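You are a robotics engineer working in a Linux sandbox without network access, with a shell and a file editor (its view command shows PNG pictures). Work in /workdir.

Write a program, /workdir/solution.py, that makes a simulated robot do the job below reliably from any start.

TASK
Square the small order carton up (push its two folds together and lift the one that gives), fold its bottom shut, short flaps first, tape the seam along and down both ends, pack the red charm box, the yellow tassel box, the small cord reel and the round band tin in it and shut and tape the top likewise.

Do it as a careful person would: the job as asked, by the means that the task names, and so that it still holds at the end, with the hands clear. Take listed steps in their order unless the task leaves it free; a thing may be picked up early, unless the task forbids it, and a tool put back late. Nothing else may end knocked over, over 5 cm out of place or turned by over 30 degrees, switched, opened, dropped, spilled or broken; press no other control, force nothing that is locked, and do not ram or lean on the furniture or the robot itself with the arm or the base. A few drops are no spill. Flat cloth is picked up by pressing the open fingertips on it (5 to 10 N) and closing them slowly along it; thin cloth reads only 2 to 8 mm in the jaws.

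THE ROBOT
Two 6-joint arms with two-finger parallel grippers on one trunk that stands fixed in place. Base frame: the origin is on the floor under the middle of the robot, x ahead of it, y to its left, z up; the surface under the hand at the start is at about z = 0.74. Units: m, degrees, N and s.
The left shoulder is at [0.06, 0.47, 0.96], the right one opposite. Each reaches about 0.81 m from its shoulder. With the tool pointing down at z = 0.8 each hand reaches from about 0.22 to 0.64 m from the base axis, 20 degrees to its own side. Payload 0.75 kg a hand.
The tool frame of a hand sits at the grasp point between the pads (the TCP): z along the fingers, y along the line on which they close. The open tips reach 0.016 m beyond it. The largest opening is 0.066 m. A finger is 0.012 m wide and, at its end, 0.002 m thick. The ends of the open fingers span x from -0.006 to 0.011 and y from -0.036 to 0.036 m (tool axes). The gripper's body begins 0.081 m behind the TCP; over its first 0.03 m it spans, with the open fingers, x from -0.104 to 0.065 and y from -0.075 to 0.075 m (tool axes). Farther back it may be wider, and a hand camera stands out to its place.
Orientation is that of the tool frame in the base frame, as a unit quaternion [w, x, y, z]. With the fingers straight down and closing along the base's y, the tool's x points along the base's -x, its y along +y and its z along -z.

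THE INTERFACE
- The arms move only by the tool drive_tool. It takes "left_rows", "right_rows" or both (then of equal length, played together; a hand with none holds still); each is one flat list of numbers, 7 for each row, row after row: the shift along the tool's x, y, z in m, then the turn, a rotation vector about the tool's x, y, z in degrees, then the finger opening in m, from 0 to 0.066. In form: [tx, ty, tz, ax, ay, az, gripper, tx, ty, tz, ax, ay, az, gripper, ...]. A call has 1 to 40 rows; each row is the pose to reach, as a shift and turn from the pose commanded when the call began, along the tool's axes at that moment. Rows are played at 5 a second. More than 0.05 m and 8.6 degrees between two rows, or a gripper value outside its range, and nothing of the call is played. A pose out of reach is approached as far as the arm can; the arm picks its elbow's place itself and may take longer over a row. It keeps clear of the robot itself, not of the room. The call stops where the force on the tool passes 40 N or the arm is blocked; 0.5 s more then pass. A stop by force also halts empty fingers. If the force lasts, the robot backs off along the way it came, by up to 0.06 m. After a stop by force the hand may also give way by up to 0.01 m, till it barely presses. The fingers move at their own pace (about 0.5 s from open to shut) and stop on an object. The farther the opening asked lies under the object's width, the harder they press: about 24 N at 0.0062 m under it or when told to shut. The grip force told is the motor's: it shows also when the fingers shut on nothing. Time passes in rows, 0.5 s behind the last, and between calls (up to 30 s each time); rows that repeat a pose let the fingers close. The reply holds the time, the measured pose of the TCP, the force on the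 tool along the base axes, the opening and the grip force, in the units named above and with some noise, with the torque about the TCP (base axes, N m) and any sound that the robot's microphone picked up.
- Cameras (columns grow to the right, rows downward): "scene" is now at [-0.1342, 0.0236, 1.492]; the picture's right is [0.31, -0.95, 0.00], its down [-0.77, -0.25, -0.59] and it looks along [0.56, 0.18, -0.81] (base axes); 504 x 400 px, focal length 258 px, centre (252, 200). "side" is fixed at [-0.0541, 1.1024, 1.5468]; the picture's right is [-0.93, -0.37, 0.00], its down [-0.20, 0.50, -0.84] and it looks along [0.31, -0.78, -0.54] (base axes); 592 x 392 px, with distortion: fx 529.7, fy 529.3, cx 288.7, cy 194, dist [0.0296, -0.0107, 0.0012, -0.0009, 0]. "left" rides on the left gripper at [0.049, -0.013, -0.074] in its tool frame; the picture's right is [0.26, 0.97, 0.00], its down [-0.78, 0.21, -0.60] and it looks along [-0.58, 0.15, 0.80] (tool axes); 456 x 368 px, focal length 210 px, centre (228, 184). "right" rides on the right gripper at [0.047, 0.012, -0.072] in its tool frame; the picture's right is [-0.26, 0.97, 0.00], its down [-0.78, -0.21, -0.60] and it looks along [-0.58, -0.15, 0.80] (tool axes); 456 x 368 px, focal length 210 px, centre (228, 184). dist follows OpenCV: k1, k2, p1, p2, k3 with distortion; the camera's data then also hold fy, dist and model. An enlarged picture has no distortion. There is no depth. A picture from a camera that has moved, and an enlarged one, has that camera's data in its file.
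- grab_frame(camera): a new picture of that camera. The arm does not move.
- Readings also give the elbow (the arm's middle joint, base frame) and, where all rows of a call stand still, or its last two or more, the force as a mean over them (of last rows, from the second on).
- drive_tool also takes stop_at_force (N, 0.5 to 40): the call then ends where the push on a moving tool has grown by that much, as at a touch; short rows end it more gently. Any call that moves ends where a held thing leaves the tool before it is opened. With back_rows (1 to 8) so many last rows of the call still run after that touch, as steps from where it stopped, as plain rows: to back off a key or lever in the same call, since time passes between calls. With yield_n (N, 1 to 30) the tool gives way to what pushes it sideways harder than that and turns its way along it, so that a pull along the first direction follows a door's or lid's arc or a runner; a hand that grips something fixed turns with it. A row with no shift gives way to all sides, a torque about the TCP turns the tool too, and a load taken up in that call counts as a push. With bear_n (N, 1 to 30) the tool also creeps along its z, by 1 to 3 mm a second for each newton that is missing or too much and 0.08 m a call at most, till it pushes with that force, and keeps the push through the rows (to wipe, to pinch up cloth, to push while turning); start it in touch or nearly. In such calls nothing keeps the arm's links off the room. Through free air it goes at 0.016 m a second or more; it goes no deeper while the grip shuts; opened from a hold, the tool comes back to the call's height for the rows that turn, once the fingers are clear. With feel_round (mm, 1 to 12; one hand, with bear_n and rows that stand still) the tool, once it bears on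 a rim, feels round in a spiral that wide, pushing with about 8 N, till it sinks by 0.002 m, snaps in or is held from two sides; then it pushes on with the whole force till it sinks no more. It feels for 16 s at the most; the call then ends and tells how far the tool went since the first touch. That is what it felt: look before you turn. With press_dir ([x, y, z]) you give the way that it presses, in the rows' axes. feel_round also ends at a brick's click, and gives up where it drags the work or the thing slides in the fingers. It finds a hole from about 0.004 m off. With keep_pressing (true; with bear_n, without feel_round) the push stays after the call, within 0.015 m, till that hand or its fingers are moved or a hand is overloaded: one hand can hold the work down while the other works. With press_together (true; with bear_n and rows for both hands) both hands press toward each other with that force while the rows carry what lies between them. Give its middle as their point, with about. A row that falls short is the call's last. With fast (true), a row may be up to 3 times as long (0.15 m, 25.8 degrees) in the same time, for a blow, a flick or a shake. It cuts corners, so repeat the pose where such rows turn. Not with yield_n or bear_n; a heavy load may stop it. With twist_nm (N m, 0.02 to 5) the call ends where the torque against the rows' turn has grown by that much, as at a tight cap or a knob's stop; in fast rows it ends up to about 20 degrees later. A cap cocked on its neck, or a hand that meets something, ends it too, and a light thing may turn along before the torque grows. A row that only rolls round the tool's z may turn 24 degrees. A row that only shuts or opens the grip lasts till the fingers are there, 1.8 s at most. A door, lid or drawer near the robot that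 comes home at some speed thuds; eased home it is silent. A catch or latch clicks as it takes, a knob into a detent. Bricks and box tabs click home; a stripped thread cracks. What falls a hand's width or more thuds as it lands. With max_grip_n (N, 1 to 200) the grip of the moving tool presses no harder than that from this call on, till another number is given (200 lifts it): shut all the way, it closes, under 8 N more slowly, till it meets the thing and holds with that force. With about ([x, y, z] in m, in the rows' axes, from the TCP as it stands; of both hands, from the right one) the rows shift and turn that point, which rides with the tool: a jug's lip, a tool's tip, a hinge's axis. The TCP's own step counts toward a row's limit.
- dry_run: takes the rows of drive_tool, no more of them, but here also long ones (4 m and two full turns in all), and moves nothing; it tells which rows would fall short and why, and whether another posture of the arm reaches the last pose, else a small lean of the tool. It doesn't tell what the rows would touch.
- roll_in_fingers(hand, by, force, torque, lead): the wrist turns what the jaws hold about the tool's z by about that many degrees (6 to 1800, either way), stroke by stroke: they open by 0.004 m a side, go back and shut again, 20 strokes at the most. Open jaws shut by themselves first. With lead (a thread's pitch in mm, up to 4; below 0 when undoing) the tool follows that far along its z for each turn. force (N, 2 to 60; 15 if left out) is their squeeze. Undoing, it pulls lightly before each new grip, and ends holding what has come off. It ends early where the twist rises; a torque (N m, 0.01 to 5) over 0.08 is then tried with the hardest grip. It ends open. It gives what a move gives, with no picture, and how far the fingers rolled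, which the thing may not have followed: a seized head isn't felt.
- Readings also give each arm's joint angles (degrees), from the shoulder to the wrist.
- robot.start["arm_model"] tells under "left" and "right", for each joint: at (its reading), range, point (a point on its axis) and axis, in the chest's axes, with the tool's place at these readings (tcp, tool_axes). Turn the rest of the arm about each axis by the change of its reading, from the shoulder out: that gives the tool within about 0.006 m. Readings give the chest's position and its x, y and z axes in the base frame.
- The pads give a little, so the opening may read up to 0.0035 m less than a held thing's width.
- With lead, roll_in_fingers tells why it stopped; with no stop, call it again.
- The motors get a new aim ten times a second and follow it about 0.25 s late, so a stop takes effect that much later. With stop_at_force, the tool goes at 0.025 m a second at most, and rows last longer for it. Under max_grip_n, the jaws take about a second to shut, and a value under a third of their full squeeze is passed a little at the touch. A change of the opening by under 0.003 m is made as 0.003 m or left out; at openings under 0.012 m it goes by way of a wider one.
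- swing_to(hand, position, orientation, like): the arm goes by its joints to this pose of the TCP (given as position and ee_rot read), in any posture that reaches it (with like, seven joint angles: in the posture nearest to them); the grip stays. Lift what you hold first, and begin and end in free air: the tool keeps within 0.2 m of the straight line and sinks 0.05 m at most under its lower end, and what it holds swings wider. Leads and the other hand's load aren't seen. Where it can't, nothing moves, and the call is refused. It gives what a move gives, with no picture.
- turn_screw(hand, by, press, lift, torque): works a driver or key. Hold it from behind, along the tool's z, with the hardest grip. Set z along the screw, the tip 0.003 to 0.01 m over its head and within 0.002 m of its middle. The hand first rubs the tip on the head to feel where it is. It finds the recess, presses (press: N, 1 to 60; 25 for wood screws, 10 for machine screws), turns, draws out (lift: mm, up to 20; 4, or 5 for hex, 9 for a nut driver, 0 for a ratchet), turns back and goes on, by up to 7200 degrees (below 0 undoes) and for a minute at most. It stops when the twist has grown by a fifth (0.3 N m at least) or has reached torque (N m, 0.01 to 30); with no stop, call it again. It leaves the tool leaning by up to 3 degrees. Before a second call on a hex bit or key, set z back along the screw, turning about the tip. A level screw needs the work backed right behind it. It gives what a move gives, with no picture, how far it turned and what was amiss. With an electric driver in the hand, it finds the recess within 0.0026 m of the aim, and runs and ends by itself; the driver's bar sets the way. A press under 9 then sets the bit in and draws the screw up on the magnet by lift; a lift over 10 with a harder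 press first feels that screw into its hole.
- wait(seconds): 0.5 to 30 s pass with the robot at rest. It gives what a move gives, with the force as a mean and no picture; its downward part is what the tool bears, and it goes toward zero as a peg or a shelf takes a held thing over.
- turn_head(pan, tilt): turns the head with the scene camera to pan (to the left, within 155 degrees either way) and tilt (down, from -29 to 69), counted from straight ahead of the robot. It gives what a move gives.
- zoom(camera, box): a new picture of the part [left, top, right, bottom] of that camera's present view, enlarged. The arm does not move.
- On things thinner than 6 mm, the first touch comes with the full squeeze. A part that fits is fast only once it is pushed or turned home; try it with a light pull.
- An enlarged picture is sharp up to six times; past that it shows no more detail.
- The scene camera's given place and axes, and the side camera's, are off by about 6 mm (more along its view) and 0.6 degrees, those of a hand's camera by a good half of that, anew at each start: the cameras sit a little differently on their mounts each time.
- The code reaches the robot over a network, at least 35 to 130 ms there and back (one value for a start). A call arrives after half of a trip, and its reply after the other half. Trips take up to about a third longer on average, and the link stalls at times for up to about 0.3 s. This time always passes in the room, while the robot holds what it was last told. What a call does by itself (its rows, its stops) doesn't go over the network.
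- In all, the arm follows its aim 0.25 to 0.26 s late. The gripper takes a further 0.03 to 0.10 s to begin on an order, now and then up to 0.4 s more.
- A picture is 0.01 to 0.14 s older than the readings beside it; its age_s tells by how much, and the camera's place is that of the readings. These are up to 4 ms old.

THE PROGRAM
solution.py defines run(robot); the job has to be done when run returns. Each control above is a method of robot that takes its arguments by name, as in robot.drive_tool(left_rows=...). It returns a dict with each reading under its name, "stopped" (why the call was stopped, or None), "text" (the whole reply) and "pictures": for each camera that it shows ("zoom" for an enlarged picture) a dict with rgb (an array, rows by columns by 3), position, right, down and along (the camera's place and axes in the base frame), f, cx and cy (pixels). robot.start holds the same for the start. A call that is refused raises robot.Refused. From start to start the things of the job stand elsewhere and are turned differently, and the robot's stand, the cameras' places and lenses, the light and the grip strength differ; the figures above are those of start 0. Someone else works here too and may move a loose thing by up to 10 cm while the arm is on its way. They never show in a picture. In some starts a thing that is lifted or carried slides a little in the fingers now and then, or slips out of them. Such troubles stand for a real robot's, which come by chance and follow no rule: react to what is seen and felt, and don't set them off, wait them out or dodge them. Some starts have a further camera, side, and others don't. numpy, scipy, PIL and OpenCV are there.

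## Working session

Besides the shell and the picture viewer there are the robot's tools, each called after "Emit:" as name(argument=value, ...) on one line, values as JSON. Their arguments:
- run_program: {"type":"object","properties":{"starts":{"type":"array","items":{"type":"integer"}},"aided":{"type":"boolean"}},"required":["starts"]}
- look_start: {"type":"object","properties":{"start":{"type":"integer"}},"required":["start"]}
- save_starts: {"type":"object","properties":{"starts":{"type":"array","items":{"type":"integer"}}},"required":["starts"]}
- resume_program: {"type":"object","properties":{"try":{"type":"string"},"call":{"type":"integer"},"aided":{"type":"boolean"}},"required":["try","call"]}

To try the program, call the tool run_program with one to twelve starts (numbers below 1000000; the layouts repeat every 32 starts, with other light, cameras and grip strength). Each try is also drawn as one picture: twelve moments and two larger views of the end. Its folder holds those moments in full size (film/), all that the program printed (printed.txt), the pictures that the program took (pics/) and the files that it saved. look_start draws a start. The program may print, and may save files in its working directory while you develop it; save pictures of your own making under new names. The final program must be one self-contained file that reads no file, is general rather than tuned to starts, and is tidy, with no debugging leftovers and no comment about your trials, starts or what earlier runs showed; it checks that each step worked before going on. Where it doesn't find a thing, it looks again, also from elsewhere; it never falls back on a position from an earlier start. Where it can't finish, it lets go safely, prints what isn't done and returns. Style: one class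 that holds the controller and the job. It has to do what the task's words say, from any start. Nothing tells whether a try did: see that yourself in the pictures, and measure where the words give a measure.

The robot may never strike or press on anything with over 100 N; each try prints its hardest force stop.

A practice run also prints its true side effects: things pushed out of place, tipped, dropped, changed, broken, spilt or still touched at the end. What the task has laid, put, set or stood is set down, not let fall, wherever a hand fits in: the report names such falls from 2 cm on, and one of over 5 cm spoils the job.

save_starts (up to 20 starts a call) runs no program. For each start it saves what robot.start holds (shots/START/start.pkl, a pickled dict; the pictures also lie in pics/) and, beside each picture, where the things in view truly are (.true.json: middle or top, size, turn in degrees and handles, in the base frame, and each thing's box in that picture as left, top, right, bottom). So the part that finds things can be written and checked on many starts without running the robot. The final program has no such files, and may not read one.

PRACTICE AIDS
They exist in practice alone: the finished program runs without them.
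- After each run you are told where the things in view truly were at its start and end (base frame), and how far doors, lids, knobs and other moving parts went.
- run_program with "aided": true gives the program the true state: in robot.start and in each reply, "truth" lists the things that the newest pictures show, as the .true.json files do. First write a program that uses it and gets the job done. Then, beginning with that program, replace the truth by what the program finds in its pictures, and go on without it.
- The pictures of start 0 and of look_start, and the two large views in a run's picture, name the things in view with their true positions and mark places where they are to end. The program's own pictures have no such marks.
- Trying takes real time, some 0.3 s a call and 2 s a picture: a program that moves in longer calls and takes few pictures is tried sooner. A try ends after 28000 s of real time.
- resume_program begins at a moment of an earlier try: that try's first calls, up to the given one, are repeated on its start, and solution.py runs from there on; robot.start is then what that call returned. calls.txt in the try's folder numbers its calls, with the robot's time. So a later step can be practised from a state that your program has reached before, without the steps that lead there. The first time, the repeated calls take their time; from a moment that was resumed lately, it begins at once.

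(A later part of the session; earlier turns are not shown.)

```bash
cd /workdir && sed -n 255,513p src/job.py
```

```text
        self.call('wait', seconds=10)
        self.go(step=0.015, right=[leaning(a, 0.01) for a in range(130, 60, -10)] + [moved(leaning(70, 0.05), -0.05 * u)])
        self.find_carton()
        if self.skew < 70:
            raise Trouble('the carton sank back')

    # ---------------------------------------------------------------- carrying the carton

    @staticmethod
    def clamp(middle, yaw, roll, left_tilt, right_tilt, right_roll, gap, force=0.0, out=0.0, twist=0.0):
        """Fingertips against both ends: the open left ones steer the carton, and the shut right ones are its pivot."""
        u = heading(yaw)
        reach = u * (END + 0.003 + out)
        return (tip_at(middle + reach, turn(Z, twist) @ turn(u, roll) @ aim(yaw + 180, left_tilt, 180), gap, -force * u),
                tip_at(middle - reach, aim(yaw, right_tilt, right_roll), 0.0, force * u))

    def carry(self, force, path, stance, flaps, place):
        """Clamps the carton by its ends and takes it along a path of the clamp, after which it has a new stance, flaps and place."""
        def slack_in_clamp():
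            """Checks that the carton is between the hands; returns how much farther in than expected each finds its end."""
            self.note('clamped')
            across = self.tip('left') - self.tip('right')
            if abs(norm(across) - 2 * END - 0.008) > 0.03:
                raise Trouble('the hands do not hold the carton by its ends')
            return (self.off_goal('right') - self.off_goal('left')) @ unit(across) / 2

        def raised(pose, up):
            return pose[0] + up * Z, *pose[1:]

        self.approach(lambda: [way._replace(gap=0.06) for way in self.clamp(*raised(path()[0], 0.03), out=0.035)])
        self.locate_hands()
        *poses, last = path()
        lifts, out, twist = stance != self.stance, 0.0, 0
        poses.append(raised(last, 0.027 * lifts))
        self.both([self.clamp(*poses[0], out=0.02)])
        self.settle(*HANDS)
        self.both([self.clamp(*poses[0], force=force)], step=0.005, hold=2)
        for start, end in zip(poses, poses[1:]):
            out = np.clip(out - slack_in_clamp(), -0.01 * lifts, 0)
            if end is poses[-1]:
                self.stance, self.flaps, self.centre, self.yaw, self.skew = stance, flaps, vec(*place[:2], RIM[stance]), last[1], 90
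            self.both([self.clamp(*[a + (b - a) * s for a, b in zip(start, end)], force=force, out=out) for s in np.arange(7) / 6], step=0.02)
        if lifts:
            last = raised(last, 0.009 * self.lower([dict(zip(HANDS, self.clamp(*raised(last, up), force=force, out=out))) for up in (0.018, 0.009, 0)]))
        slack_in_clamp()
        down = raised(last, -0.004)
        for _ in range(5):
            self.both([self.clamp(*down, force=6, twist=twist)], step=0.005, hold=2)
            if stance == 'top' or flaps[2] or not self.sight_carton() or abs(self.skew - 88) < 2 or abs(self.yaw - last[1]) > 12:
                break
            twist = np.clip(twist + self.skew - 88, -24, 24)  # the left wall turns with the left hand, which trues the corners
        self.both([self.clamp(*pose, out=out, twist=twist) for pose, out in ((last, 0.01), (last, 0.03), (raised(last, 0.03), 0.04))], step=0.012)
        self.find_carton()

    def stand_up(self):
        """Rolls the lying carton a quarter turn onto its top flaps."""
        def path():
            start, end = self.at(0, 0, 0.1235), place + 0.877 * Z + heading(yaw - 90) * 0.035
            tilt = np.interp(self.yaw, [68, 80], [100, 90])
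            poses = [(start, self.yaw, 90, tilt, 78), (start + 0.13 * Z, self.yaw, 90, tilt, 82), (end + 0.09 * Z, yaw, 180, 90, 82), (end, yaw, 180, 104, 82)]
            return [(*pose, pose[2] - 225, 0.06) for pose in poses]

        place, yaw = FOLDING
        if self.stance == 'lying':
            self.carry(10, path, 'bottom', self.flaps, place)

    def slide(self, place, yaw, leeway=1.0):
        """Slides the standing carton along the table and turns it, till it stands square at a place."""
        def pose(centre, yaw):
            if self.stance == 'bottom' and not self.flaps[2]:  # it shears easily, so the fingers must be square to its ends
                return vec(*centre[:2], 0.877), yaw, 180, 104, 82, -45, 0.06
            tilt, nearer = (14, 0.01) if self.flaps[2] else (62, 0.02)
            return vec(*centre[:2], RIM[self.stance] - 0.02) - heading(yaw - 90) * nearer, yaw, 0, tilt, tilt, 180, 0.06

        for _ in range(3):
            if max(norm((self.centre - place)[:2]) / 0.014, abs(self.yaw - yaw) / 3.5) < leeway and (self.flaps[2] or abs(self.skew - 90) < 3.5):
                return
            self.carry(8, lambda: [pose(self.centre, self.yaw), pose(place, self.yaw), pose(place, yaw)], self.stance, self.flaps, place)

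    def turn_over(self):
        """Turns the carton from its top flaps onto its taped bottom."""
        def path():
            start, high = self.at(0, 0, -0.075), place + 0.96 * Z
            poses = [(start, self.yaw, 180, 112, 80), (start + 0.03 * Z, self.yaw, 180, 100, 82), (high, yaw, 180, 90, 82),
                     (high, yaw, 90, 90, 82), (high, yaw - 5, 0, 90, 82), (place + 0.816 * Z, yaw - 5, 0, 79, 63)]
            return [(*pose, pose[2] - 90, 0.035) for pose in poses]

        place, yaw = FOLDING
        if self.stance == 'bottom':
            self.slide(*TURNING)
            self.carry(12, path, 'top', (0, 0, 0), place)

    # ---------------------------------------------------------------- flaps

    def fold_short_flaps(self):
        """Each hand braces an end wall with one finger and bends its flap in with the other, far enough for it to stay flat."""
        def astride(hand, tilt, gap, out, up, sway=0.0):
            slant = 11 * (self.stance == 'bottom')  # toward the side on which the fingertips grip, or the open carton shears away
            R = aim(self.yaw + 90 + 90 * SIDE[hand], tilt, 90 * SIDE[hand]) @ turn(Y, slant)
            return tip_at(self.at(SIDE[hand] * (END + out), SIDE[hand] * sway, up) + R[:, 1] * np.sign(R[2, 1]) * gap / 2, R, gap)

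        def pair(*pose):
            return [astride(hand, *pose) for hand in HANDS]

        self.slide(*FOLDING, 2.6)
        self.approach(partial(pair, 62, OPEN, 0.055, 0))
        self.locate_hands()
        bent, stood = pair(35, OPEN, 0.004, -0.04), (self.centre, self.yaw, self.skew, self.flaps)
        self.both([pair(62, OPEN, 0.045, -0.002), pair(62, OPEN, 0.033, -0.002), pair(60, OPEN, 0.012, -0.004), pair(50, OPEN, 0.004, -0.015)], step=0.012)
        self.flaps = *self.flaps[:2], max(self.flaps[2], 48)
        astray = not self.sight_carton([(self.yaw + turned, 90 + turned) for turned in (0, -25, 25)], loose=True)
        astray = astray or norm(self.centre - stood[0]) > 0.025 or abs(self.yaw - stood[1]) > 12
        self.centre, self.yaw, self.skew, self.flaps = stood
        if astray:
            self.both([pair(50, OPEN, 0.04, 0.03)], step=0.015)
            raise Trouble('the carton gave way instead of its short flaps')
        for sway in (0.012, 0.018, 0.024, None):
            jammed = self.lower([dict(zip(HANDS, pair(tilt, OPEN, 0.004, up))) for tilt, up in ((45, -0.023), (40, -0.032), (35, -0.04))])
            self.note('shorts in')
            if not jammed or not sway:
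                break
            self.both([pair(45, OPEN, 0.006, -0.023, side * sway) for side in (0, 1, -1, 0)], step=0.012)  # lets the flaps true the corners
        if not jammed:
            free = HANDS if self.stance == 'bottom' else ('right',)  # the packed things lie under the left top flap
            for gap in (0.045, 0.045, 0.02, 0.02, 0.02, 0.02):
                done = self.go(step=0.008, hold=4, **{hand: astride(hand, 28, gap, 0.003, -0.05) for hand in free})
                high = [hand for hand in free if self.off_goal(hand)[2] > 0.007]
                if done and not high and max(map(self.width, free)) < 0.025:
                    break
                for hand in high:
                    self.anchor(hand)
            self.note('shorts bent')
            self.call('wait', seconds=12)
            self.flaps = *self.flaps[:2], 92
        self.both([bent] * (not jammed) + [pair(50, OPEN, 0.01, 0), pair(50, OPEN, 0.04, 0.03)], step=0.015)
        if jammed:
            raise Trouble('the short flaps jam')
        self.find_carton()

    def on_flap(self, side, along, angle, R, force=0.0, radius=0.071, out=0.003):
        """Shut fingertips on the outer face of the far (side 1) or near (-1) long flap, folded in by this angle.

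        While the flap stands upright they also drag it down, which keeps the carton from tipping."""
        outward = side * heading(self.yaw - 90)
        edge, face = Z * cos(angle) - outward * sin(angle), outward * cos(angle) + Z * sin(angle)
        drag = np.interp(angle, [0, 15, 30, 55], [0, 0.45, 0.45, 0]) if force > 0 and radius > 0 else 0
        return tip_at(self.at(along, side * WALL, 0.002) + edge * radius + face * out, R, 0.0, -force * (face + drag * Z))

    def flap_is_down(self, pusher):
        """Whether the hand that pushes a long flap has come as near to the one that braces the carton as it should."""
        off = self.off_goal(pusher)
        return abs((off - self.off_goal(OTHER[pusher])) @ heading(self.yaw - 90)) < 0.035 and abs(off[2]) < 0.015

    def fold_near_flap(self):
        """The left fingers, astride the far flap, brace the carton and keep the left short flap down."""
        def hold(up, out, force=0.0):
            return tip_at(self.at(0.075, WALL + out - 0.025, up), aim(self.yaw + 180, 55, 180), 0.05, -force * heading(self.yaw - 90) - 0.5 * force * Z)

        def push(angle, force=0.0, out=0.003):
            return self.on_flap(-1, 0.07, angle, aim(self.yaw - 85, np.interp(angle, [0, 90], [tilt, 38]), 90), force, out=out)

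        if self.failures:
            self.fold_short_flaps()
        start, tilt = (0, 70) if self.stance == 'bottom' else (-50, 55)
        self.approach(lambda: (moved(hold(0.07, 0.02), 0.08 * heading(self.yaw)), push(start, out=0.035)))
        self.go(step=0.012, left=[hold(0.07, 0.02), hold(0, 0.015), hold(-0.006, 0.002)])
        self.note('held')
        self.both([(hold(-0.006, 0.002, bending(a) * cos(a)), push(a, bending(a))) for a in range(start, 90, 10)]
                  + [(hold(-0.006, 0.002), push(90, 9))], step=0.012, hold=2)
        self.note('near down')
        down = self.flap_is_down('right')
        if down:
            self.call('wait', seconds=12)
            self.flaps = SPRUNG, 0, 92
        self.go(step=0.015, right=[push(a, out=0.008) for a in (75, 60, 45)] + [push(30, out=0.04)] if down else push(start, out=0.035))
        self.go(step=0.015, left=[hold(0, 0.015), hold(0.06, 0.02), moved(hold(0.08, 0.02), 0.08 * heading(self.yaw))])
        if not down:
            raise Trouble('the near flap did not fold')
        self.find_carton()

    def fold_far_flap(self):
        def push(angle, force=0.0, out=0.003):
            return self.on_flap(1, 0.03, angle, aim(self.yaw + 102, np.interp(angle, [0, 90], [72, 38]), 90), force, out=out)

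        def brace(force=0.0, out=0.003):
            return self.on_flap(-1, 0.03, 0, aim(self.yaw - 90, 24, 90), force, -0.012, out)

        self.slide(*self.taping)
        self.approach(lambda: (push(0, out=0.03), brace(out=0.03)))
        self.both([(push(a, bending(a)), brace(bending(a) * cos(a))) for a in range(0, 90, 10)] + [(push(90, 9), brace())], step=0.012, hold=2)
        self.note('far down')
        if not self.flap_is_down('left'):
            self.both([(push(0, out=0.03), brace(out=0.03))], step=0.015)
            raise Trouble('the far flap did not fold')
        self.call('wait', seconds=12)
        self.flaps = SPRUNG, SPRUNG, 92
        self.both([(push(a, out=0.008), brace(out=0.01)) for a in (75, 60, 45)] + [(push(30, out=0.05), brace(out=0.04))], step=0.015)
        self.find_carton()

    def hold_flaps_shut(self):
        """The open left fingers come down on both sprung long flaps and press them flat."""
        def tent(angle, force=0.0, up=0.0):
            gap = min(OPEN, 2 * (WALL - 0.064 * sin(angle)))
            return tip_at(self.at(0.05, 0, 0.004 + 0.064 * cos(angle) + up), aim(self.yaw + 180, 32, 180), gap, -force * Z)

        self.travel('left', tent(50, up=0.07))
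        self.go(left=tent(50, up=0.035))
        self.settle('left')
        self.go(step=0.008, hold=1, left=[tent(*pose) for pose in ((50, 0), (60, 3), (75, 6), (90, 10), (90, 14))])
        self.note('tent')
        if abs(self.off_goal('left')[2]) > 0.012:
            raise Trouble('the long flaps do not lie flat')
        self.pressing = True

    def flare_near_flap(self):
        """Bends the near top flap outward, to make room for a hand in the carton."""
        def brace(up, out, force=0.0):
            return tip_at(self.at(0.02, WALL - 0.004 - out + OPEN / 2, up), aim(self.yaw + 180, 17, 180), OPEN, force * heading(self.yaw - 90))

        def pull(angle, force=0.0, radius=0.066, out=0.008):
            return self.on_flap(-1, 0.01, -angle, aim(self.yaw, 10, 180), -force, radius, -out)

        self.slide(*FOLDING, 2.6)
        self.approach(lambda: (brace(0.12, 0.022), pull(0, radius=0.125, out=0.03)))
        self.both([(brace(0.025, 0.022), pull(0, out=0.03)), (brace(0.025, 0), pull(0, out=0.014))], step=0.015)
        self.both([(brace(0.025, 0, 6), pull(a, 6, 0.066 + a * 5e-5, 0.006)) for a in range(10, 90, 10)], step=0.012, hold=2)
        self.note('flared')
        self.call('wait', seconds=12)
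        self.go(step=0.015, right=[pull(a, out=0.012) for a in (65, 50, 35)] + [pull(15, radius=0.13)])
        self.go(left=[brace(0.025, 0.02), brace(0.13, 0.02)])
        self.flaps = -44, 0, 0
        self.find_carton()

    # ---------------------------------------------------------------- taking things and putting them down

    def grasp(self, name, middle=None, like=None):
        """The waypoint at which a thing is taken: across a box or the gun's handle, or leaning toward a round thing."""
        middle, yaw = self.things[name][0] if middle is None else middle, self.things[name][1]
        hand, p, outward = HAND[name], vec(*middle[:2], TABLE + GRASP_HEIGHT), azimuth(middle - shoulder(HAND[name]))
        if name == GUN:
            tip = vec(*middle[:2], TABLE + 0.012) + turn(Z, yaw) @ HANDLE
            options = [tip_at(tip, turn(Z, yaw + twist) @ turn(X, 0.6 * twist) @ aim(0, pitch), 0.044)
                       for pitch in (24, 19) for twist in (0, 3, -3, 6, -6, 9, -9)]
        elif hand == 'right':
            options = [Way(p, aim(outward + twist, lean, 180), OPEN) for lean in (32, 16) for twist in (0, 15, -15, 30, -30, 45, -45, 60, -60)]
        else:
            options = [Way(p, turn(heading(outward - 90), lean) @ frame(-Z, heading(yaw + side)), OPEN) for lean in (0, 6, 12, 18) for side in (90, -90)]
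            options.sort(key=lambda way: way.R[2, 0] > 0.03)
        gun, gun_yaw = self.things[GUN]
        boxes = [box for box in self.obstacles()[2:] if box[0] is not self.things[name][0] and box[0] is not gun] + [block((-0.4, -0.7, 0), (0.21, 0.7, 0.85))]
        boxes += [(gun + turn(Z, gun_yaw) @ middle, turn(Z, gun_yaw + turned), half) for middle, turned, half in GUN_PARTS if name != GUN]

        def worth(way):
            qs = np.array([posture(hand, way.p + z * Z, way.R) for z in (0, 0.17 if name == GUN else 0.08)])
            centres, radii = arm_shape(hand, qs, hand_shape(way.gap))
            return min(2, *map(slack, qs)) + 400 * min(0.008, *((box_distance(centres, box) - radii).min() for box in boxes))

        return max(options, key=worth if like is None else lambda way: np.trace(way.R.T @ like.R))
```

```bash
cd /workdir && cat tools/rl.sh; for s in 14 26 20; do echo == $s; tools/rl.sh 092_start$s | head -44; done
```

```text
#!/bin/bash
grep -E " roll |roller|taped \[.*,|seen|TROUB" runs/$1/log.txt | sed -E 's/^\[[0-9]+\] roll //; s/-0([,)])/0\1/g; s/ w\(([^)]*)\) rot.[^)]*./ w\1/; s/ g2[0-9.]+//; s/rip, /r,/g' | cut -c1-110 | sed -n "${2:-1,99}p"
== 14
   roller [0,-4,-10] [2,4,1] 0.04
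   seen(-146,12,44) TRUE(-132,16,59) lean-2 w5,-5
-134,-60 read(-123,-1,-51) F(-2,-3,-4) TRUE(-136,7,-20) lean-40 w1,-4 rip
-123,-12 read(-84,10,2) F(0,0,-5) TRUE(-100,14,27) lean-41 w-2,-3 rip
-106,36 read(-106,-3,37) F(-1,3,-2) TRUE(-96,-5,50) lean-3 w0,1
-106,8 read(-104,3,11) F(1,0,-3) TRUE(-94,3,26) lean-6 w-1,-1
-25,8 read(-22,10,-1) F(-1,2,3) TRUE(-3,1,14) lean-9 w3,0 r,r,rip
132,8 read(131,2,-8) F(1,-1,-4) TRUE(154,-21,-8) lean2 w2,6 r,r,rip
155,-15 read(154,17,-9) F(-1,0,-3) TRUE(144,-20,-38) lean62 w5,4
   roller [4,-8,27] [3,-2,-5] 0.22
   seen(154,-30,-27) TRUE(148,-30,-51) lean60 w5,6
150,-30 read(156,40,-19) F(-4,-2,-4) TRUE(150,5,-49) lean59 w5,4
134,-30 read(132,38,-27) F(5,-2,-4) TRUE(136,1,-70) lean53 w6,3
130,-62 read(132,40,-58) F(11,0,-1) TRUE(136,4,-101) lean53 w8,1 snap
155,25 read(155,34,26) F(1,0,-6) TRUE(173,5,-8) lean37 w3,5
130,100 read(129,24,105) F(0,0,-6) TRUE(157,2,94) lean14 w0,5
   taped [47,46,45,45,45,44,42,40,37,33,3,3,2]
!TROUBLE the tape does not cover the seam and the near end
   roller [-1,-4,-15] [3,4,-1] 0.05
   seen(-146,19,43) TRUE(-133,24,58) lean-2 w5,-6
-134,-60 read(-126,3,-37) F(-2,-4,-5) TRUE(-137,9,-8) lean-38 w0,-5 rip
-126,-12 read(-91,11,20) F(2,-2,-6) TRUE(-100,11,48) lean-40 w-3,-4
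-106,36 read(-112,2,54) F(-2,3,-2) TRUE(-100,-1,66) lean-2 w1,0
-106,8 read(-102,6,10) F(0,1,-3) TRUE(-93,6,25) lean-5 w2,-1
-25,8 read(-22,18,-1) F(-1,2,5) TRUE(-5,8,14) lean-8 w0,0 r,r,rip
132,8 read(133,16,-15) F(0,-1,-3) TRUE(154,-9,-13) lean2 w4,7 r,r,r,snap
155,-15 read(158,37,-9) F(1,0,-4) TRUE(150,0,-40) lean60 w4,4
   roller [1,-11,23] [6,-5,-3] 0.12
   seen(156,2,-19) TRUE(148,3,-43) lean59 w4,5
150,-30 read(148,41,-25) F(4,3,-4) TRUE(141,1,-55) lean59 w5,5
134,-30 read(133,41,-16) F(5,-2,-4) TRUE(136,3,-58) lean53 w6,2 rip
134,-62 read(135,41,-46) F(11,2,-2) TRUE(137,1,-87) lean53 w6,2
155,25 read(157,38,36) F(1,1,-6) TRUE(171,9,5) lean38 w1,4
130,100 read(134,34,114) F(0,0,-5) TRUE(164,9,104) lean12 w0,4 snap
   taped [47,47,46,45,45,44,43,40,37,35,4,2,2]
!TROUBLE the tape does not cover the seam and the near end
   roller [-4,-3,-21] [3,5,-2] 0.05
   seen(-145,31,44) TRUE(-131,29,59) lean-2 w1,-6
-134,-60 read(-118,14,-53) F(-2,-3,-5) TRUE(-137,15,-28) lean-35 w2,-4 rip
-118,-12 read(-102,17,-4) F(-7,1,-1) TRUE(-127,8,16) lean-34 w3,-3 r,rip
-106,36 read(-105,13,35) F(-2,4,-2) TRUE(-101,-2,45) lean-3 w7,2
-106,8 read(-105,11,12) F(1,-1,-2) TRUE(-100,-4,25) lean-6 w3,1
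-25,8 read(-26,25,1) F(-1,2,4) TRUE(-16,16,14) lean-8 w8,0 r,rip
!TROUBLE stopped in row 24 (right hand): the arm was blocked
== 26
!TROUBLE the fold did not give
   roller [-7,5,-6] [1,-1,3] 0.1
   seen(-155,10,44) TRUE(-154,12,43) lean8 w0,0
-134,-60 read(-126,5,-54) F(-4,-2,-5) TRUE(-137,-4,-80) lean-26 w-7,1
-126,-12 read(-117,5,-12) F(-6,-1,-7) TRUE(-139,-16,-44) lean-23 w-14,1
-106,36 read(-103,5,33) F(-2,5,-2) TRUE(-105,0,28) lean6 w1,3
-106,8 read(-109,6,20) F(-2,2,9) TRUE(-108,-5,14) lean2 w2,3 rip
-25,8 read(-32,4,18) F(-3,3,5) TRUE(-33,-5,13) lean4 w0,2 r,rip
132,8 read(135,5,1) F(1,0,-4) TRUE(134,0,4) lean12 w-1,3 r,r,rip
155,-15 read(150,7,-15) F(1,1,-3) TRUE(161,7,-4) lean66 w1,-3
   roller [-1,3,-8] [0,-1,4] 0.1
   seen(153,11,-19) TRUE(168,7,-3) lean65 w1,-2
150,-30 read(154,3,-29) F(5,4,-4) TRUE(165,2,-18) lean65 w1,-2
134,-30 read(120,1,-14) F(-1,-3,-5) TRUE(134,2,-8) lean64 w3,-3
115,-62 read(109,2,-44) F(5,0,-2) TRUE(135,5,-52) lean58 w5,-6 r,rip
155,25 read(166,1,31) F(0,1,-6) TRUE(189,-1,27) lean42 w5,-3 snap
130,100 read(143,2,116) F(0,0,-5) TRUE(159,3,115) lean19 w1,-1
   taped [47,45,46,46,44,42,38,34,26,19,50,49,49]
   taped [3,2]
!TROUBLE the tape does not run down the far end
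   roller [-6,4,-5] [1,-1,2] 0.11
   seen(-153,8,46) TRUE(-155,9,44) lean8 w0,0
-134,-60 read(-124,4,-53) F(-4,-2,-4) TRUE(-137,-8,-79) lean-26 w-7,1
-124,-12 read(-113,6,-12) F(-6,1,-8) TRUE(-139,-18,-46) lean-22 w-16,1
-106,36 read(-104,4,33) F(-2,4,-2) TRUE(-110,-3,27) lean6 w1,3
-106,8 read(-107,7,21) F(-1,2,8) TRUE(-109,-6,14) lean2 w1,3 rip
-25,8 read(-32,3,19) F(-2,2,5) TRUE(-34,-14,14) lean3 w-2,4
132,8 read(140,-5,-1) F(-1,-2,-4) TRUE(135,-9,1) lean12 w1,2 snap, r,rip
155,-15 read(159,-3,-10) F(0,0,-3) TRUE(167,-6,2) lean66 w2,-3
   roller [-1,2,-6] [0,-1,3] 0.09
   seen(158,4,-15) TRUE(168,0,1) lean65 w2,-2
150,-30 read(153,3,-27) F(5,3,-5) TRUE(161,0,-15) lean66 w2,-1
134,-30 read(122,2,-15) F(-1,-3,-3) TRUE(135,2,-11) lean62 w4,-3
119,-62 read(108,2,-44) F(5,0,-3) TRUE(137,4,-57) lean56 w8,-7 r,rip
155,25 read(165,0,32) F(0,0,-6) TRUE(191,-4,25) lean40 w8,-3 snap
130,100 read(140,0,109) F(0,1,-6) TRUE(157,4,108) lean19 w3,-1
   taped [47,45,46,45,45,41,38,33,26,19,50,50,50]
   taped [4,4]
!TROUBLE the tape does not run down the far end
   roller [-5,4,-3] [1,-2,1] 0.1
   seen(-154,15,45) TRUE(-154,18,43) lean7 w1,0
-134,-60 read(-124,12,-52) F(-4,-2,-5) TRUE(-138,-1,-80) lean-26 w-8,1
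-124,-12 read(-110,12,-11) F(-6,1,-6) TRUE(-140,-14,-47) lean-21 w-18,1
-106,36 read(-106,7,33) F(-2,4,-1) TRUE(-110,1,26) lean6 w2,4
== 20
   roller [-2,-2,-12] [4,1,1] 0.11
   seen(-148,13,41) TRUE(-152,13,38) lean6 w1,-2
-134,-60 read(-125,7,-54) F(-3,-3,-6) TRUE(-136,3,-79) lean-26 w-1,3
-125,-12 read(-124,5,-9) F(-4,-4,-6) TRUE(-137,7,-33) lean-25 w2,3 rip
-106,36 read(-104,5,32) F(-2,4,-2) TRUE(-112,7,26) lean5 w4,2
-106,8 read(-107,8,20) F(-2,2,8) TRUE(-112,6,13) lean1 w3,1 rip
-25,8 read(-30,7,19) F(-1,2,5) TRUE(-36,8,13) lean3 w4,0 r,rip
132,8 read(137,6,4) F(1,-1,-3) TRUE(133,21,3) lean11 w3,-2 r,rip
155,-15 read(150,8,-13) F(1,0,-3) TRUE(157,26,-2) lean68 w-4,-6
   roller [-8,2,-26] [4,6,2] 0.07
   seen(160,22,-9) TRUE(165,26,-7) lean66 w-3,-6
150,-30 read(144,-11,-38) F(4,3,-5) TRUE(153,9,-29) lean67 w-3,-5 snap
134,-30 read(122,-12,-28) F(2,-1,-5) TRUE(135,9,-24) lean64 w-2,-7 rip
126,-62 read(114,-10,-58) F(6,0,-2) TRUE(134,12,-63) lean60 w-1,-8 rip
155,25 read(158,-10,21) F(1,1,-5) TRUE(177,8,18) lean43 w0,-6
130,100 read(136,-6,103) F(2,4,-3) TRUE(149,9,102) lean20 w2,-3 snap
   taped [47,46,46,45,45,44,43,41,1,3,50,49,48]
!TROUBLE the tape does not cover the seam and the near end
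   roller [-2,3,3] [2,-2,1] 0.09
   seen(-152,0,42) TRUE(-150,4,44) lean6 w3,1
-134,-60 read(-128,2,-55) F(-5,-2,-5) TRUE(-136,0,-73) lean-28 w0,2
-128,-12 read(-124,3,-14) F(-8,1,-7) TRUE(-138,-2,-37) lean-27 w-3,1 rip
-106,36 read(-105,0,32) F(-3,4,-2) TRUE(-104,-2,31) lean4 w1,2
-106,8 read(-104,4,16) F(0,2,1) TRUE(-101,2,14) lean1 w1,0 rip
-25,8 read(-29,2,15) F(-2,2,4) TRUE(-26,2,14) lean1 w4,-1 r,rip
132,8 read(135,-11,-3) F(0,-2,-4) TRUE(138,-8,2) lean12 w3,0 r,r,rip
155,-15 read(152,-13,-18) F(-1,-2,-4) TRUE(167,-4,-14) lean67 w3,-5
   roller [-1,-1,-1] [3,-1,4] 0.08
   seen(153,-8,-30) TRUE(166,-4,-20) lean67 w2,-3
150,-30 read(149,-2,-20) F(-4,-3,-3) TRUE(164,5,-15) lean66 w3,-3
134,-30 read(118,-5,-22) F(3,-2,-4) TRUE(134,3,-19) lean67 w5,-4 rip
119,-62 read(107,-3,-53) F(7,0,-3) TRUE(134,6,-63) lean61 w5,-5 r,rip
155,25 read(157,-4,24) F(1,0,-4) TRUE(185,0,19) lean43 w4,-1
130,100 read(133,-7,102) F(-1,1,-6) TRUE(156,0,103) lean20 w2,0 snap
   taped [47,46,46,46,45,44,43,40,38,34,49,48,49]
   taped [50,50]
   roller [-4,2,-9] [4,0,2] 0.14
   seen(-152,13,48) TRUE(-151,8,48) lean6 w2,-1
-134,-60 read(-127,2,-56) F(-3,-3,-4) TRUE(-134,-11,-73) lean-30 w-2,3 rip
-127,-12 read(-126,0,-15) F(-8,1,-6) TRUE(-135,-10,-34) lean-29 w-2,3 r,snap, rip
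-106,36 read(-105,-4,32) F(-2,3,-3) TRUE(-111,-8,30) lean5 w2,3
-106,8 read(-104,5,17) F(-1,0,0) TRUE(-107,0,14) lean3 w1,1
-25,8 read(-30,8,15) F(-1,2,3) TRUE(-30,2,14) lean2 w2,0 r,r,rip
132,8 read(133,-6,0) F(0,-1,-3) TRUE(133,-10,4) lean12 w0,1 r,r,rip
```

```bash
cd /workdir && sed -n 105,148p src/see.py; for r in runs/09[012]_start*; do echo -n "$(basename $r): "; awk '/^## 8/,/^## 10/' $r/log.txt | grep -E "carton" | tail -3 | cut -c1-150 | sed -n '1p;3p' | tr '\n' '|'; echo; done 2>/dev/null | grep carton | head -30
```

```text
        self.note('tips', np.array(offsets) * 1000)
        if len(offsets) == 2 and norm(offsets[0] - offsets[1]) < 0.008:
            self.mount[hand][:2] += np.mean(offsets, 0)
        self.park(hand)

    def sight_carton(self, guesses=None, slope=0.0, loose=False):
        """Fits the carton to a new picture from each guess (yaw, skew), a flat one at a slope; returns whether it looks as expected."""
        view, (near, far, short) = self.look(self.centre, 0.33), self.flaps
        evidence = (view['kraft'] & self.foreground(view)) - 1.0 * ((view['grey'] | view['blue']) & view['clear'])
        flex = 0.3 if self.stance not in RIM else 12.0 if loose else 3.0
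        fits = [match(view, evidence, lambda x, y, yaw, *angles: placed(carton(self.stance, *angles, ends, slope * (skew < 8)), x, y, yaw),
                      (*self.centre[:2], yaw, skew, near, far), (0.02, 0.02, 5, 0.3 if skew < 8 or self.stance == 'top' else 2 if short > 80 else 7, flex, flex), 40)
                for yaw, skew in guesses or [(self.yaw, 90 if short else self.skew)] for ends in {short, SPRUNG if loose else short}]
        (x, y, yaw, *angles), doubt = min(fits, key=lambda fit: fit[1])
        self.note('fit', doubt, angles)
        if doubt < 0.1:
            self.centre, self.yaw, self.skew = vec(x, y, self.centre[2]), yaw, angles[0]
        return doubt < 0.1

    def find_carton(self):
        """Finds the carton, if need be with the hands out of the way."""
        if not self.sight_carton():
            self.park(*self.free_hands())
            skews = (90,) if self.stance in RIM else (FLAT, 22, 85)
            if not self.sight_carton([(self.yaw + turned, skew) for turned in (0, -30, 30) for skew in skews], loose=self.stance in RIM):
                raise Trouble('the carton does not stand as it should')

    def locate_hands(self):
        """Corrects the readings of the fingertips by where each hand's own camera sees the carton.

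        A hand that is turned against its readings misses its place the more, the farther it points from straight down."""
        def shift(x):
            return x[:3] + np.cross(np.radians(x[3:]), WRIST * (self.pose(hand)[1][:, 2] + Z))

        for hand in HANDS:
            view, tip = self.picture(hand), self.tip(hand)
            faces = np.array(placed(carton(self.stance, self.skew, *self.flaps), *self.centre[:2], self.yaw)) - tip
            evidence = view['kraft'] - 1.0 * (view['clear'] & (view['grey'] | view['blue']))
            x, doubt = match(view, evidence, lambda *x: (faces - shift(x)) @ Rotation.from_rotvec(x[3:], degrees=True).as_matrix() + tip,
                             np.zeros(6), (0.005, 0.005, 0.005, 3, 3, 3), 400)
            self.note('tips', hand[0], np.array([heading(self.yaw), heading(self.yaw - 90), Z]) @ shift(x) * 1000, x[3:], doubt)
            if doubt < 0.08 and norm(shift(x)) < 0.045:
                self.correct(hand, shift(x))

092_start15: [499]   carton 2% E(2,-6,-0) wall91 L0 R0 N1 F4 d(-6,15) yaw99 z792 t90 | [90, 0, 2]|[509]   carton 2% E(3,-5,-1) wall91 F4 N-46 L0 R0 d(6,21) yaw100 z792 t90 | [90, -45, 0]|
092_start16: [458]   carton 2% E(-4,-2,1) wall88 L-0 R0 F-1 N1 d(0,-21) yaw93 z793 t90 | [90, 2, -2]|[468]   carton 2% E(-5,-3,-1) wall88 F1 N-43 L-0 R0 d(8,14) yaw96 z793 t90 | [90, -43, 0]|
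092_start18: [462]   carton 1% E(-2,-4,-0) wall90 L0 R-0 F0 N1 d(0,-17) yaw93 z792 t90 | [90, 0, -2]|[472]   carton 2% E(-4,-5,0) wall90 F1 N-43 L0 R-0 d(10,18) yaw94 z792 t90 | [90, -43, -2]|
092_start19: [343]   carton 2% E(-4,-4,1) wall88 R-0 L0 N1 F1 d(-0,15) yaw96 z792 t90 | [90, 1, -1]|[353]   carton 2% E(-8,-3,0) wall88 F-1 N-45 L0 R-0 d(13,22) yaw96 z792 t90 | [90, -45, -2]|
092_start20: [423]   carton 2% E(-5,-5,2) wall88 L-0 R-0 N1 F-0 d(3,14) yaw96 z792 t90 | [90, 0, -1]|[433]   carton 2% E(-7,-5,-0) wall88 N-46 F-2 L-0 R-0 d(12,17) yaw98 z793 t90 | [90, -46, -2]|
092_start21: [327]   carton 3% E(-6,-6,2) wall88 L-0 R0 F1 N1 d(3,0) yaw93 z792 t90 | [90, 0, -1]|[337]   carton 2% E(-7,-5,0) wall88 F0 N-44 L-0 R0 d(13,16) yaw94 z792 t90 | [90, -44, -1]|
092_start22: [307]   carton 2% E(-5,-5,1) wall88 L1 R-0 F-1 N1 d(-2,-13) yaw92 z792 t90 | [90, 0, -1]|[317]   carton 2% E(-7,-6,0) wall88 F0 N-44 L1 R-0 d(13,17) yaw93 z792 t90 | [90, -45, -1]|
092_start25: [374]   carton 2% E(-4,-4,1) wall88 R0 L0 N1 F-0 d(3,18) yaw96 z792 t90 | [90, 0, 0]|[384]   carton 2% E(-6,-5,0) wall88 F-0 N-44 L0 R0 d(10,16) yaw98 z792 t90 | [90, -44, -1]|
```

```bash
cd /workdir && cat dev/aided.py | sed -n 1,153p | cut -c1-220
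```

```text
import time, pickle, json, os, traceback
LAY = pickle.load(open('/workdir/dev/layouts.pkl', 'rb')); BACK = pickle.load(open('/workdir/dev/back.pkl', 'rb'))
def _f(v, k=1000): return ','.join('%.0f' % (x * k) for x in np.ravel(v))

def small(v):
    if isinstance(v, tuple): return small(v[0]), v[1]
    return {k: x for k, x in v.items() if k in ('position', 'right', 'down', 'along', 'f', 'cx', 'cy', 'clear')}

MAXTR = 4; CAM = False
class Dev(Job):
    def __init__(self, robot):
        self.calls = 0; self.T = {}; self.seen = {}; self.out = open('log.txt', 'w', buffering=1); self.sounds = []
        super().__init__(robot); self.take(robot.start)
    def say(self, *a): print(*a, file=self.out)
    def take(self, r):
        self.seen = {t['name'].replace('small order carton ', ''): t for t in r.get('truth') or []}; self.T.update(self.seen)
    def call(self, name, **kw):
        r = super().call(name, **kw); self.calls += 1
        if r.get('pictures'): self.take(r)
        for l in r['text'].split('\n'):
            if 'heard' in l: self.sounds.append(l.split('heard:')[-1].strip()[:30])
            elif name == 'drive_tool' and not r.get('stopped') and not l.startswith(('t:', 'left_', 'right_', 'chest', 'head', 'left joints', 'right joints', 'stops so far')): self.say('   TEXT', self.calls, l[:130])
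        if r.get('stopped'):
            self.say('   STOP', self.calls, str(r['stopped'])[8:100].replace('the force on the tool passed its limit', 'limit').split('(the r')[0].split(';')[0], *[h[0] + _f(self.pose(h)[0] - self.goal[h].p) + ' F' + _f(
            for h in HANDS:
                if h in str(r['stopped'])[:40] and 'blocked' in str(r['stopped']): self.say('     q', _f(r[h + '_joint angles'], 1), 'goal', _f(posture(h, *self.goal[h][:2]), 1), 'grip', r[h + '_gripper_force'])
            if 'limit' in str(r['stopped']):
                self.hard = getattr(self, 'hard', 0) + 1
        return r
    def peek(self, P=None, half=.3):
        p = self.scene; d = (self.centre if P is None else vec(*P)) - p['position']; z = d @ p['along']
        u, v = p['cx'] + p['f'] * (d @ p['right']) / z, p['cy'] + p['f'] * (d @ p['down']) / z
        h = min(half * p['f'] / z, 252); k = 400 / 504; u = np.clip(u, h, 504 - h); v = np.clip(v, h * k, 400 - h * k)
        return self.call('zoom', camera='scene', box=[int(round(x)) for x in (u - h, v - h * k, u + h, v + h * k)])['pictures']['zoom']
    def true_carton(self):
        T = self.T
        if self.stance == 'lying' and self.skew < 8:
            a, b = vec(*T['left wall']['centre']), vec(*T['back wall']['centre'])
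            return vec(*((.17 * a + .24 * b) / .41)[:2], TABLE), azimuth(a - b)
        if 'small order carton' not in self.seen: self.say('   no front wall'); return self.centre, self.yaw
        f = T['small order carton']; yaw = self.yaw + wrap(f['yaw'] - self.yaw, 180)
        if self.stance == 'lying': return vec(*f['centre'][:2], TABLE), yaw
        return vec(*f['centre'][:2], RIM[self.stance]) + heading(yaw - 90) * .085 * (1 if self.stance == 'bottom' else -1), yaw
    def state(self):
        s = ''
        if 'left wall' in self.seen: s += 'wall%.0f' % self.seen['left wall']['now']
        if self.stance in RIM:
            for n, t in self.seen.items():
                if n.endswith(self.stance + ' flap'):
                    d = vec(*t['pivot']) - self.centre; a, b = d @ heading(self.yaw), d @ heading(self.yaw - 90)
                    s += ' ' + ({'left': 'L', 'right': 'R'}.get(n.split()[0]) or ('F' if b > 0 else 'N')) + '%.0f' % t['now']
        if 'left wall' in self.seen and 'right wall' in self.seen and self.skew > 8:
            dz = self.seen['left wall']['centre'][2] - self.seen['right wall']['centre'][2]
            if abs(dz) > .004: s += ' pitch%.0f' % (dz * 1000)
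        f = self.seen.get('small order carton')
        if f and self.skew > 8:
            c, yaw = self.true_carton(); d = c - self.centre
            s += ' d(%s) yaw%.0f z%.0f t%s' % (_f([d @ heading(self.yaw), d @ heading(self.yaw - 90)]), yaw, f['centre'][2] * 1000, f.get('tilt'))
        return s
    def note(self, tag, *a):
        if tag == 'trouble': self.say('!TROUBLE', a[0][:90]); self.tr = getattr(self, 'tr', 0) + 1
        if tag == 'trouble' and self.tr > MAXTR: self.note('end'); raise RuntimeError('dev stop')
        if tag == 'trouble': return
        if tag == "lean": return self.say("   lean", *a)
        if tag == 'fit': self.last = a; return
        if tag in ('tips', 'roller', 'taped'): return self.say('  ', tag, *[x if isinstance(x, str) else str(np.round(x, 2 if np.ndim(x) == 0 else 0).tolist()).replace(' ', '').replace('.0,', ',').replace('.0]', ']') for
        self.peek(self.things[a[0]][0] if a and isinstance(a[0], str) and a[0] in self.things else None)
        s = f'[{self.calls}|{self.now["t"]:.0f}] {tag} ' + ' '.join(x.split()[-2] if isinstance(x, str) else str(np.round(x, 3).tolist()).replace(' ', '') for x in a) + ':'
        for h in HANDS:
            if norm(self.goal[h].p - vec(0.33, 0.4 * SIDE[h], 1.12)) > .01: s += f' {h[0].upper()} e({_f(self.pose(h)[0] - self.goal[h].p)}) F({_f(self.force(h), 1)}) g{self.width(h) * 1000:.0f}'
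        if a and isinstance(a[0], str) and a[0] in self.seen:
            t = self.seen[a[0]]; h = 'left' if 'box' in a[0] else 'right'; s += f' item-tcp({_f((vec(*t["centre"]) - self.pose(h)[0]) @ self.pose(h)[1])}) t{t.get("tilt")}'
        elif a and isinstance(a[0], str) and a[0] == GUN: s += ' gunyaw%.0f/%s tool%.0f' % (self.things[GUN][1], self.T.get('red tape gun', {}).get('yaw'), wrap(azimuth(self.goal['right'].R[:, 1]) + 90, 180))
        elif tag == 'roll':
            p, R = self.pose('right'); G = R @ GUN_TOOL.T; r = p - G @ self.gun_tcp - self.centre; A = np.array([heading(self.yaw), heading(self.yaw - 90), Z])
            s = f'[{self.calls}] roll {_f(a[0])} read({_f(A @ r)}) F({_f(A @ self.force("right"), 1)}) g{self.width("right") * 1000:.1f} ' + self.true_roller()
            if getattr(self, 'cam', CAM) and a[0][0] > .1: self.call('grab_frame', camera='right')
        else: s += ' | ' + self.state()
        if tag in ('clamped', '.') and self.stance != 'top' and self.gap['right'] < .01:
            u = unit(self.tip('left') - self.tip('right')); y = self.pose('left')[1][:, 1]; A = np.array([u, y, np.cross(y, u)])
            for h in HANDS:
                if h + ' wall' in self.seen: s += ' %s<%s>' % (h[0], _f(A @ (self.tip(h) - self.seen[h + ' wall']['centre'])))
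        self.say(s, *dict.fromkeys(self.sounds)); self.sounds = []
    def route(self, hand, start, end, *a):
        chain = super().route(hand, start, end, *a)
        if chain and len(chain) > 2 and self.held[hand]: self.say('   route', *[_f(q, 1) for q in chain])
        return chain
    fine = False
    def both(self, ways, **kw):
        if not self.fine or len(ways) < 2: return super().both(ways, **kw)
        for w in ways: super().both([w], **kw); self.note('.')
    def sight_carton(self, *a, **k):
        old = self.centre, self.yaw; ok = super().sight_carton(*a, **k); new = self.centre, self.yaw
        s = ''
        if self.seen:
            try:
                c, yaw = self.true_carton(); d = new[0] - c
                if self.stance == 'lying' and self.skew > 8: d -= heading(yaw) * -.0865 * cos(self.seen['left wall']['now'])
                s = 'E(%s,%.0f)' % (_f([d @ heading(yaw), d @ heading(yaw - 90)]), wrap(new[1] - yaw))
                self.centre, self.yaw = old; s += ' ' + self.state(); self.centre, self.yaw = new
            except KeyError: pass
        self.say(f'[{self.calls}]   carton', ('' if ok else 'BAD') + '%.0f%%' % (100 * self.last[0]), s, '|', np.round(self.last[1]).astype(int).tolist()); return ok
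    def fit_thing(self, name, view, guesses):
        ok = super().fit_thing(name, view, guesses); t = self.seen.get('red ' + name if name == GUN else name)
        self.say(f'[{self.calls}]   thing', name.split()[-2][:3], ('' if ok else 'BAD') + '%.0f%%' % (100 * self.last[1]), 'E(%s,%.0f)' % (_f((self.things[name][0] - t['centre'])[:2]), wrap(self.things[name][1] - t['yaw'
    def calibrate_head(self):
        super().calibrate_head()
        try: c, yaw = self.true_carton(); self.say('   head', _f(self.centre - c), '%.1f' % wrap(self.yaw - yaw))
        except KeyError: pass
    def survey(self):
        super().survey(); self.say('   edge %.2f wall %.2f' % (self.edge, self.wall))
    def find_roller(self):
        self.keep = None; r = super().find_roller(); p, R = self.pose('right'); G = R @ GUN_TOOL.T; A = np.array([heading(self.yaw), heading(self.yaw - 90), Z])
        self.say('   seen(%s)' % _f(A @ (p - G @ GUN_TCP + (0 if r is None else r) - self.centre)), self.true_roller())
        pickle.dump(dict(view=self.keep, now={k: v for k, v in self.now.items() if k != 'pictures'}, T=dict(self.T), seen=self.seen, **{k: getattr(self, k) for k in ('centre', 'yaw', 'stance', 'flaps', 'gap', 'mount')}),
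        return r
    def look(self, *a):
        v = super().look(*a); self.keep = {k: v[k] for k in ('rgb', 'position', 'right', 'down', 'along', 'f', 'cx', 'cy', 'clear')}; return v
    def roller_truth(self):
        t = self.seen.get('red tape gun'); p, R = self.pose('right'); G = R @ GUN_TOOL.T
        if t: self.say('   gun centre off', _f((vec(*t['centre']) - (p - G @ (GUN_TCP + ROLLER))) @ G))
    def true_roller(self):
        t = self.seen.get('red tape gun')
        if not t or 'handles' not in t: return ''
        p, R = self.pose('right'); G = R @ GUN_TOOL.T; c = vec(*t['centre']); hd = vec(*t['handles'][0]) - c
        def off(x):
            Q = Rotation.from_rotvec(x, degrees=True).as_matrix() @ G
            return [*(Q @ (-.0925, -.0175, 0) - hd) * 1000, np.degrees(np.arccos(Q[2, 2])) - t['tilt'], wrap(azimuth(Q[:, 0]) - t['yaw']) * norm(Q[:2, 0]), *(x * .02)]
        x = least_squares(off, np.zeros(3)).x; Q = Rotation.from_rotvec(x, degrees=True).as_matrix() @ G
        f = self.T['small order carton']; yaw = self.yaw + wrap(f['yaw'] - self.yaw, 180); cc = vec(*f['centre'][:2], RIM[self.stance]) + heading(yaw - 90) * .085 * (1 if self.stance == 'bottom' else -1)
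        A = np.array([heading(yaw), heading(yaw - 90), Z]); B = A @ Q
        return 'TRUE(%s) lean%.0f w(%s) rot(%s)' % (_f(A @ (c + Q @ ROLLER - cc)), np.degrees(np.arctan2(-B[0, 0], -B[2, 0])), _f(np.degrees(B[::2, 2]), 1), _f(x @ G, 1))
    def inside(self):
        self.peek(half=.2); s = ''
        for n in (YELLOW, RED, TIN, REEL):
            if n not in self.things and n in self.seen:
                t = self.seen[n]; d = vec(*t['centre']) - self.centre
                s += ' %s(%s) y%.0f t%s' % (n.split()[-2], _f([d @ heading(self.yaw), d @ heading(self.yaw - 90), d[2]]), wrap(t['yaw'] - self.yaw, 180), t.get('tilt'))
        self.say('   inside', s, self.state())
    def run(self):
        first, last = 0, LAST
        if self.robot.start['t'] > 0:
            first = RESUME[1]; self.__dict__.update(pickle.load(open(f'/workdir/runs/{RESUME[0]}/st{first}.pkl', 'rb'))); self.goal = {h: Way(*w) for h, w in self.goal.items()}; g = self.gun_rest; self.gun_rest = g and H
        for i, (what, step) in list(enumerate(self.plan()))[first:last]:
            d = {k: v for k, v in self.__dict__.items() if k not in ('robot', 'now', 'out', 'keep')}; d['goal'] = {h: tuple(w) for h, w in self.goal.items()}; g = self.gun_rest; d['gun_rest'] = g and (g[0], tuple(g[1]), 
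            d.update({k: small(d[k]) for k in ('scene', 'backdrop') if k in d}); pickle.dump(d, open(f'st{i}.pkl', 'wb')); self.say(f'## {i} {what} @{self.calls}'); self.tr = 0
            try: self.attempt(what, step)
            except Exception as e:
                self.say('FAILED', repr(e), [f'{f.name}:{f.lineno}' for f in traceback.extract_tb(e.__traceback__)][1:]); return
            if what.startswith('pack'): self.inside()

def run(robot):
    Dev(robot).run()
```

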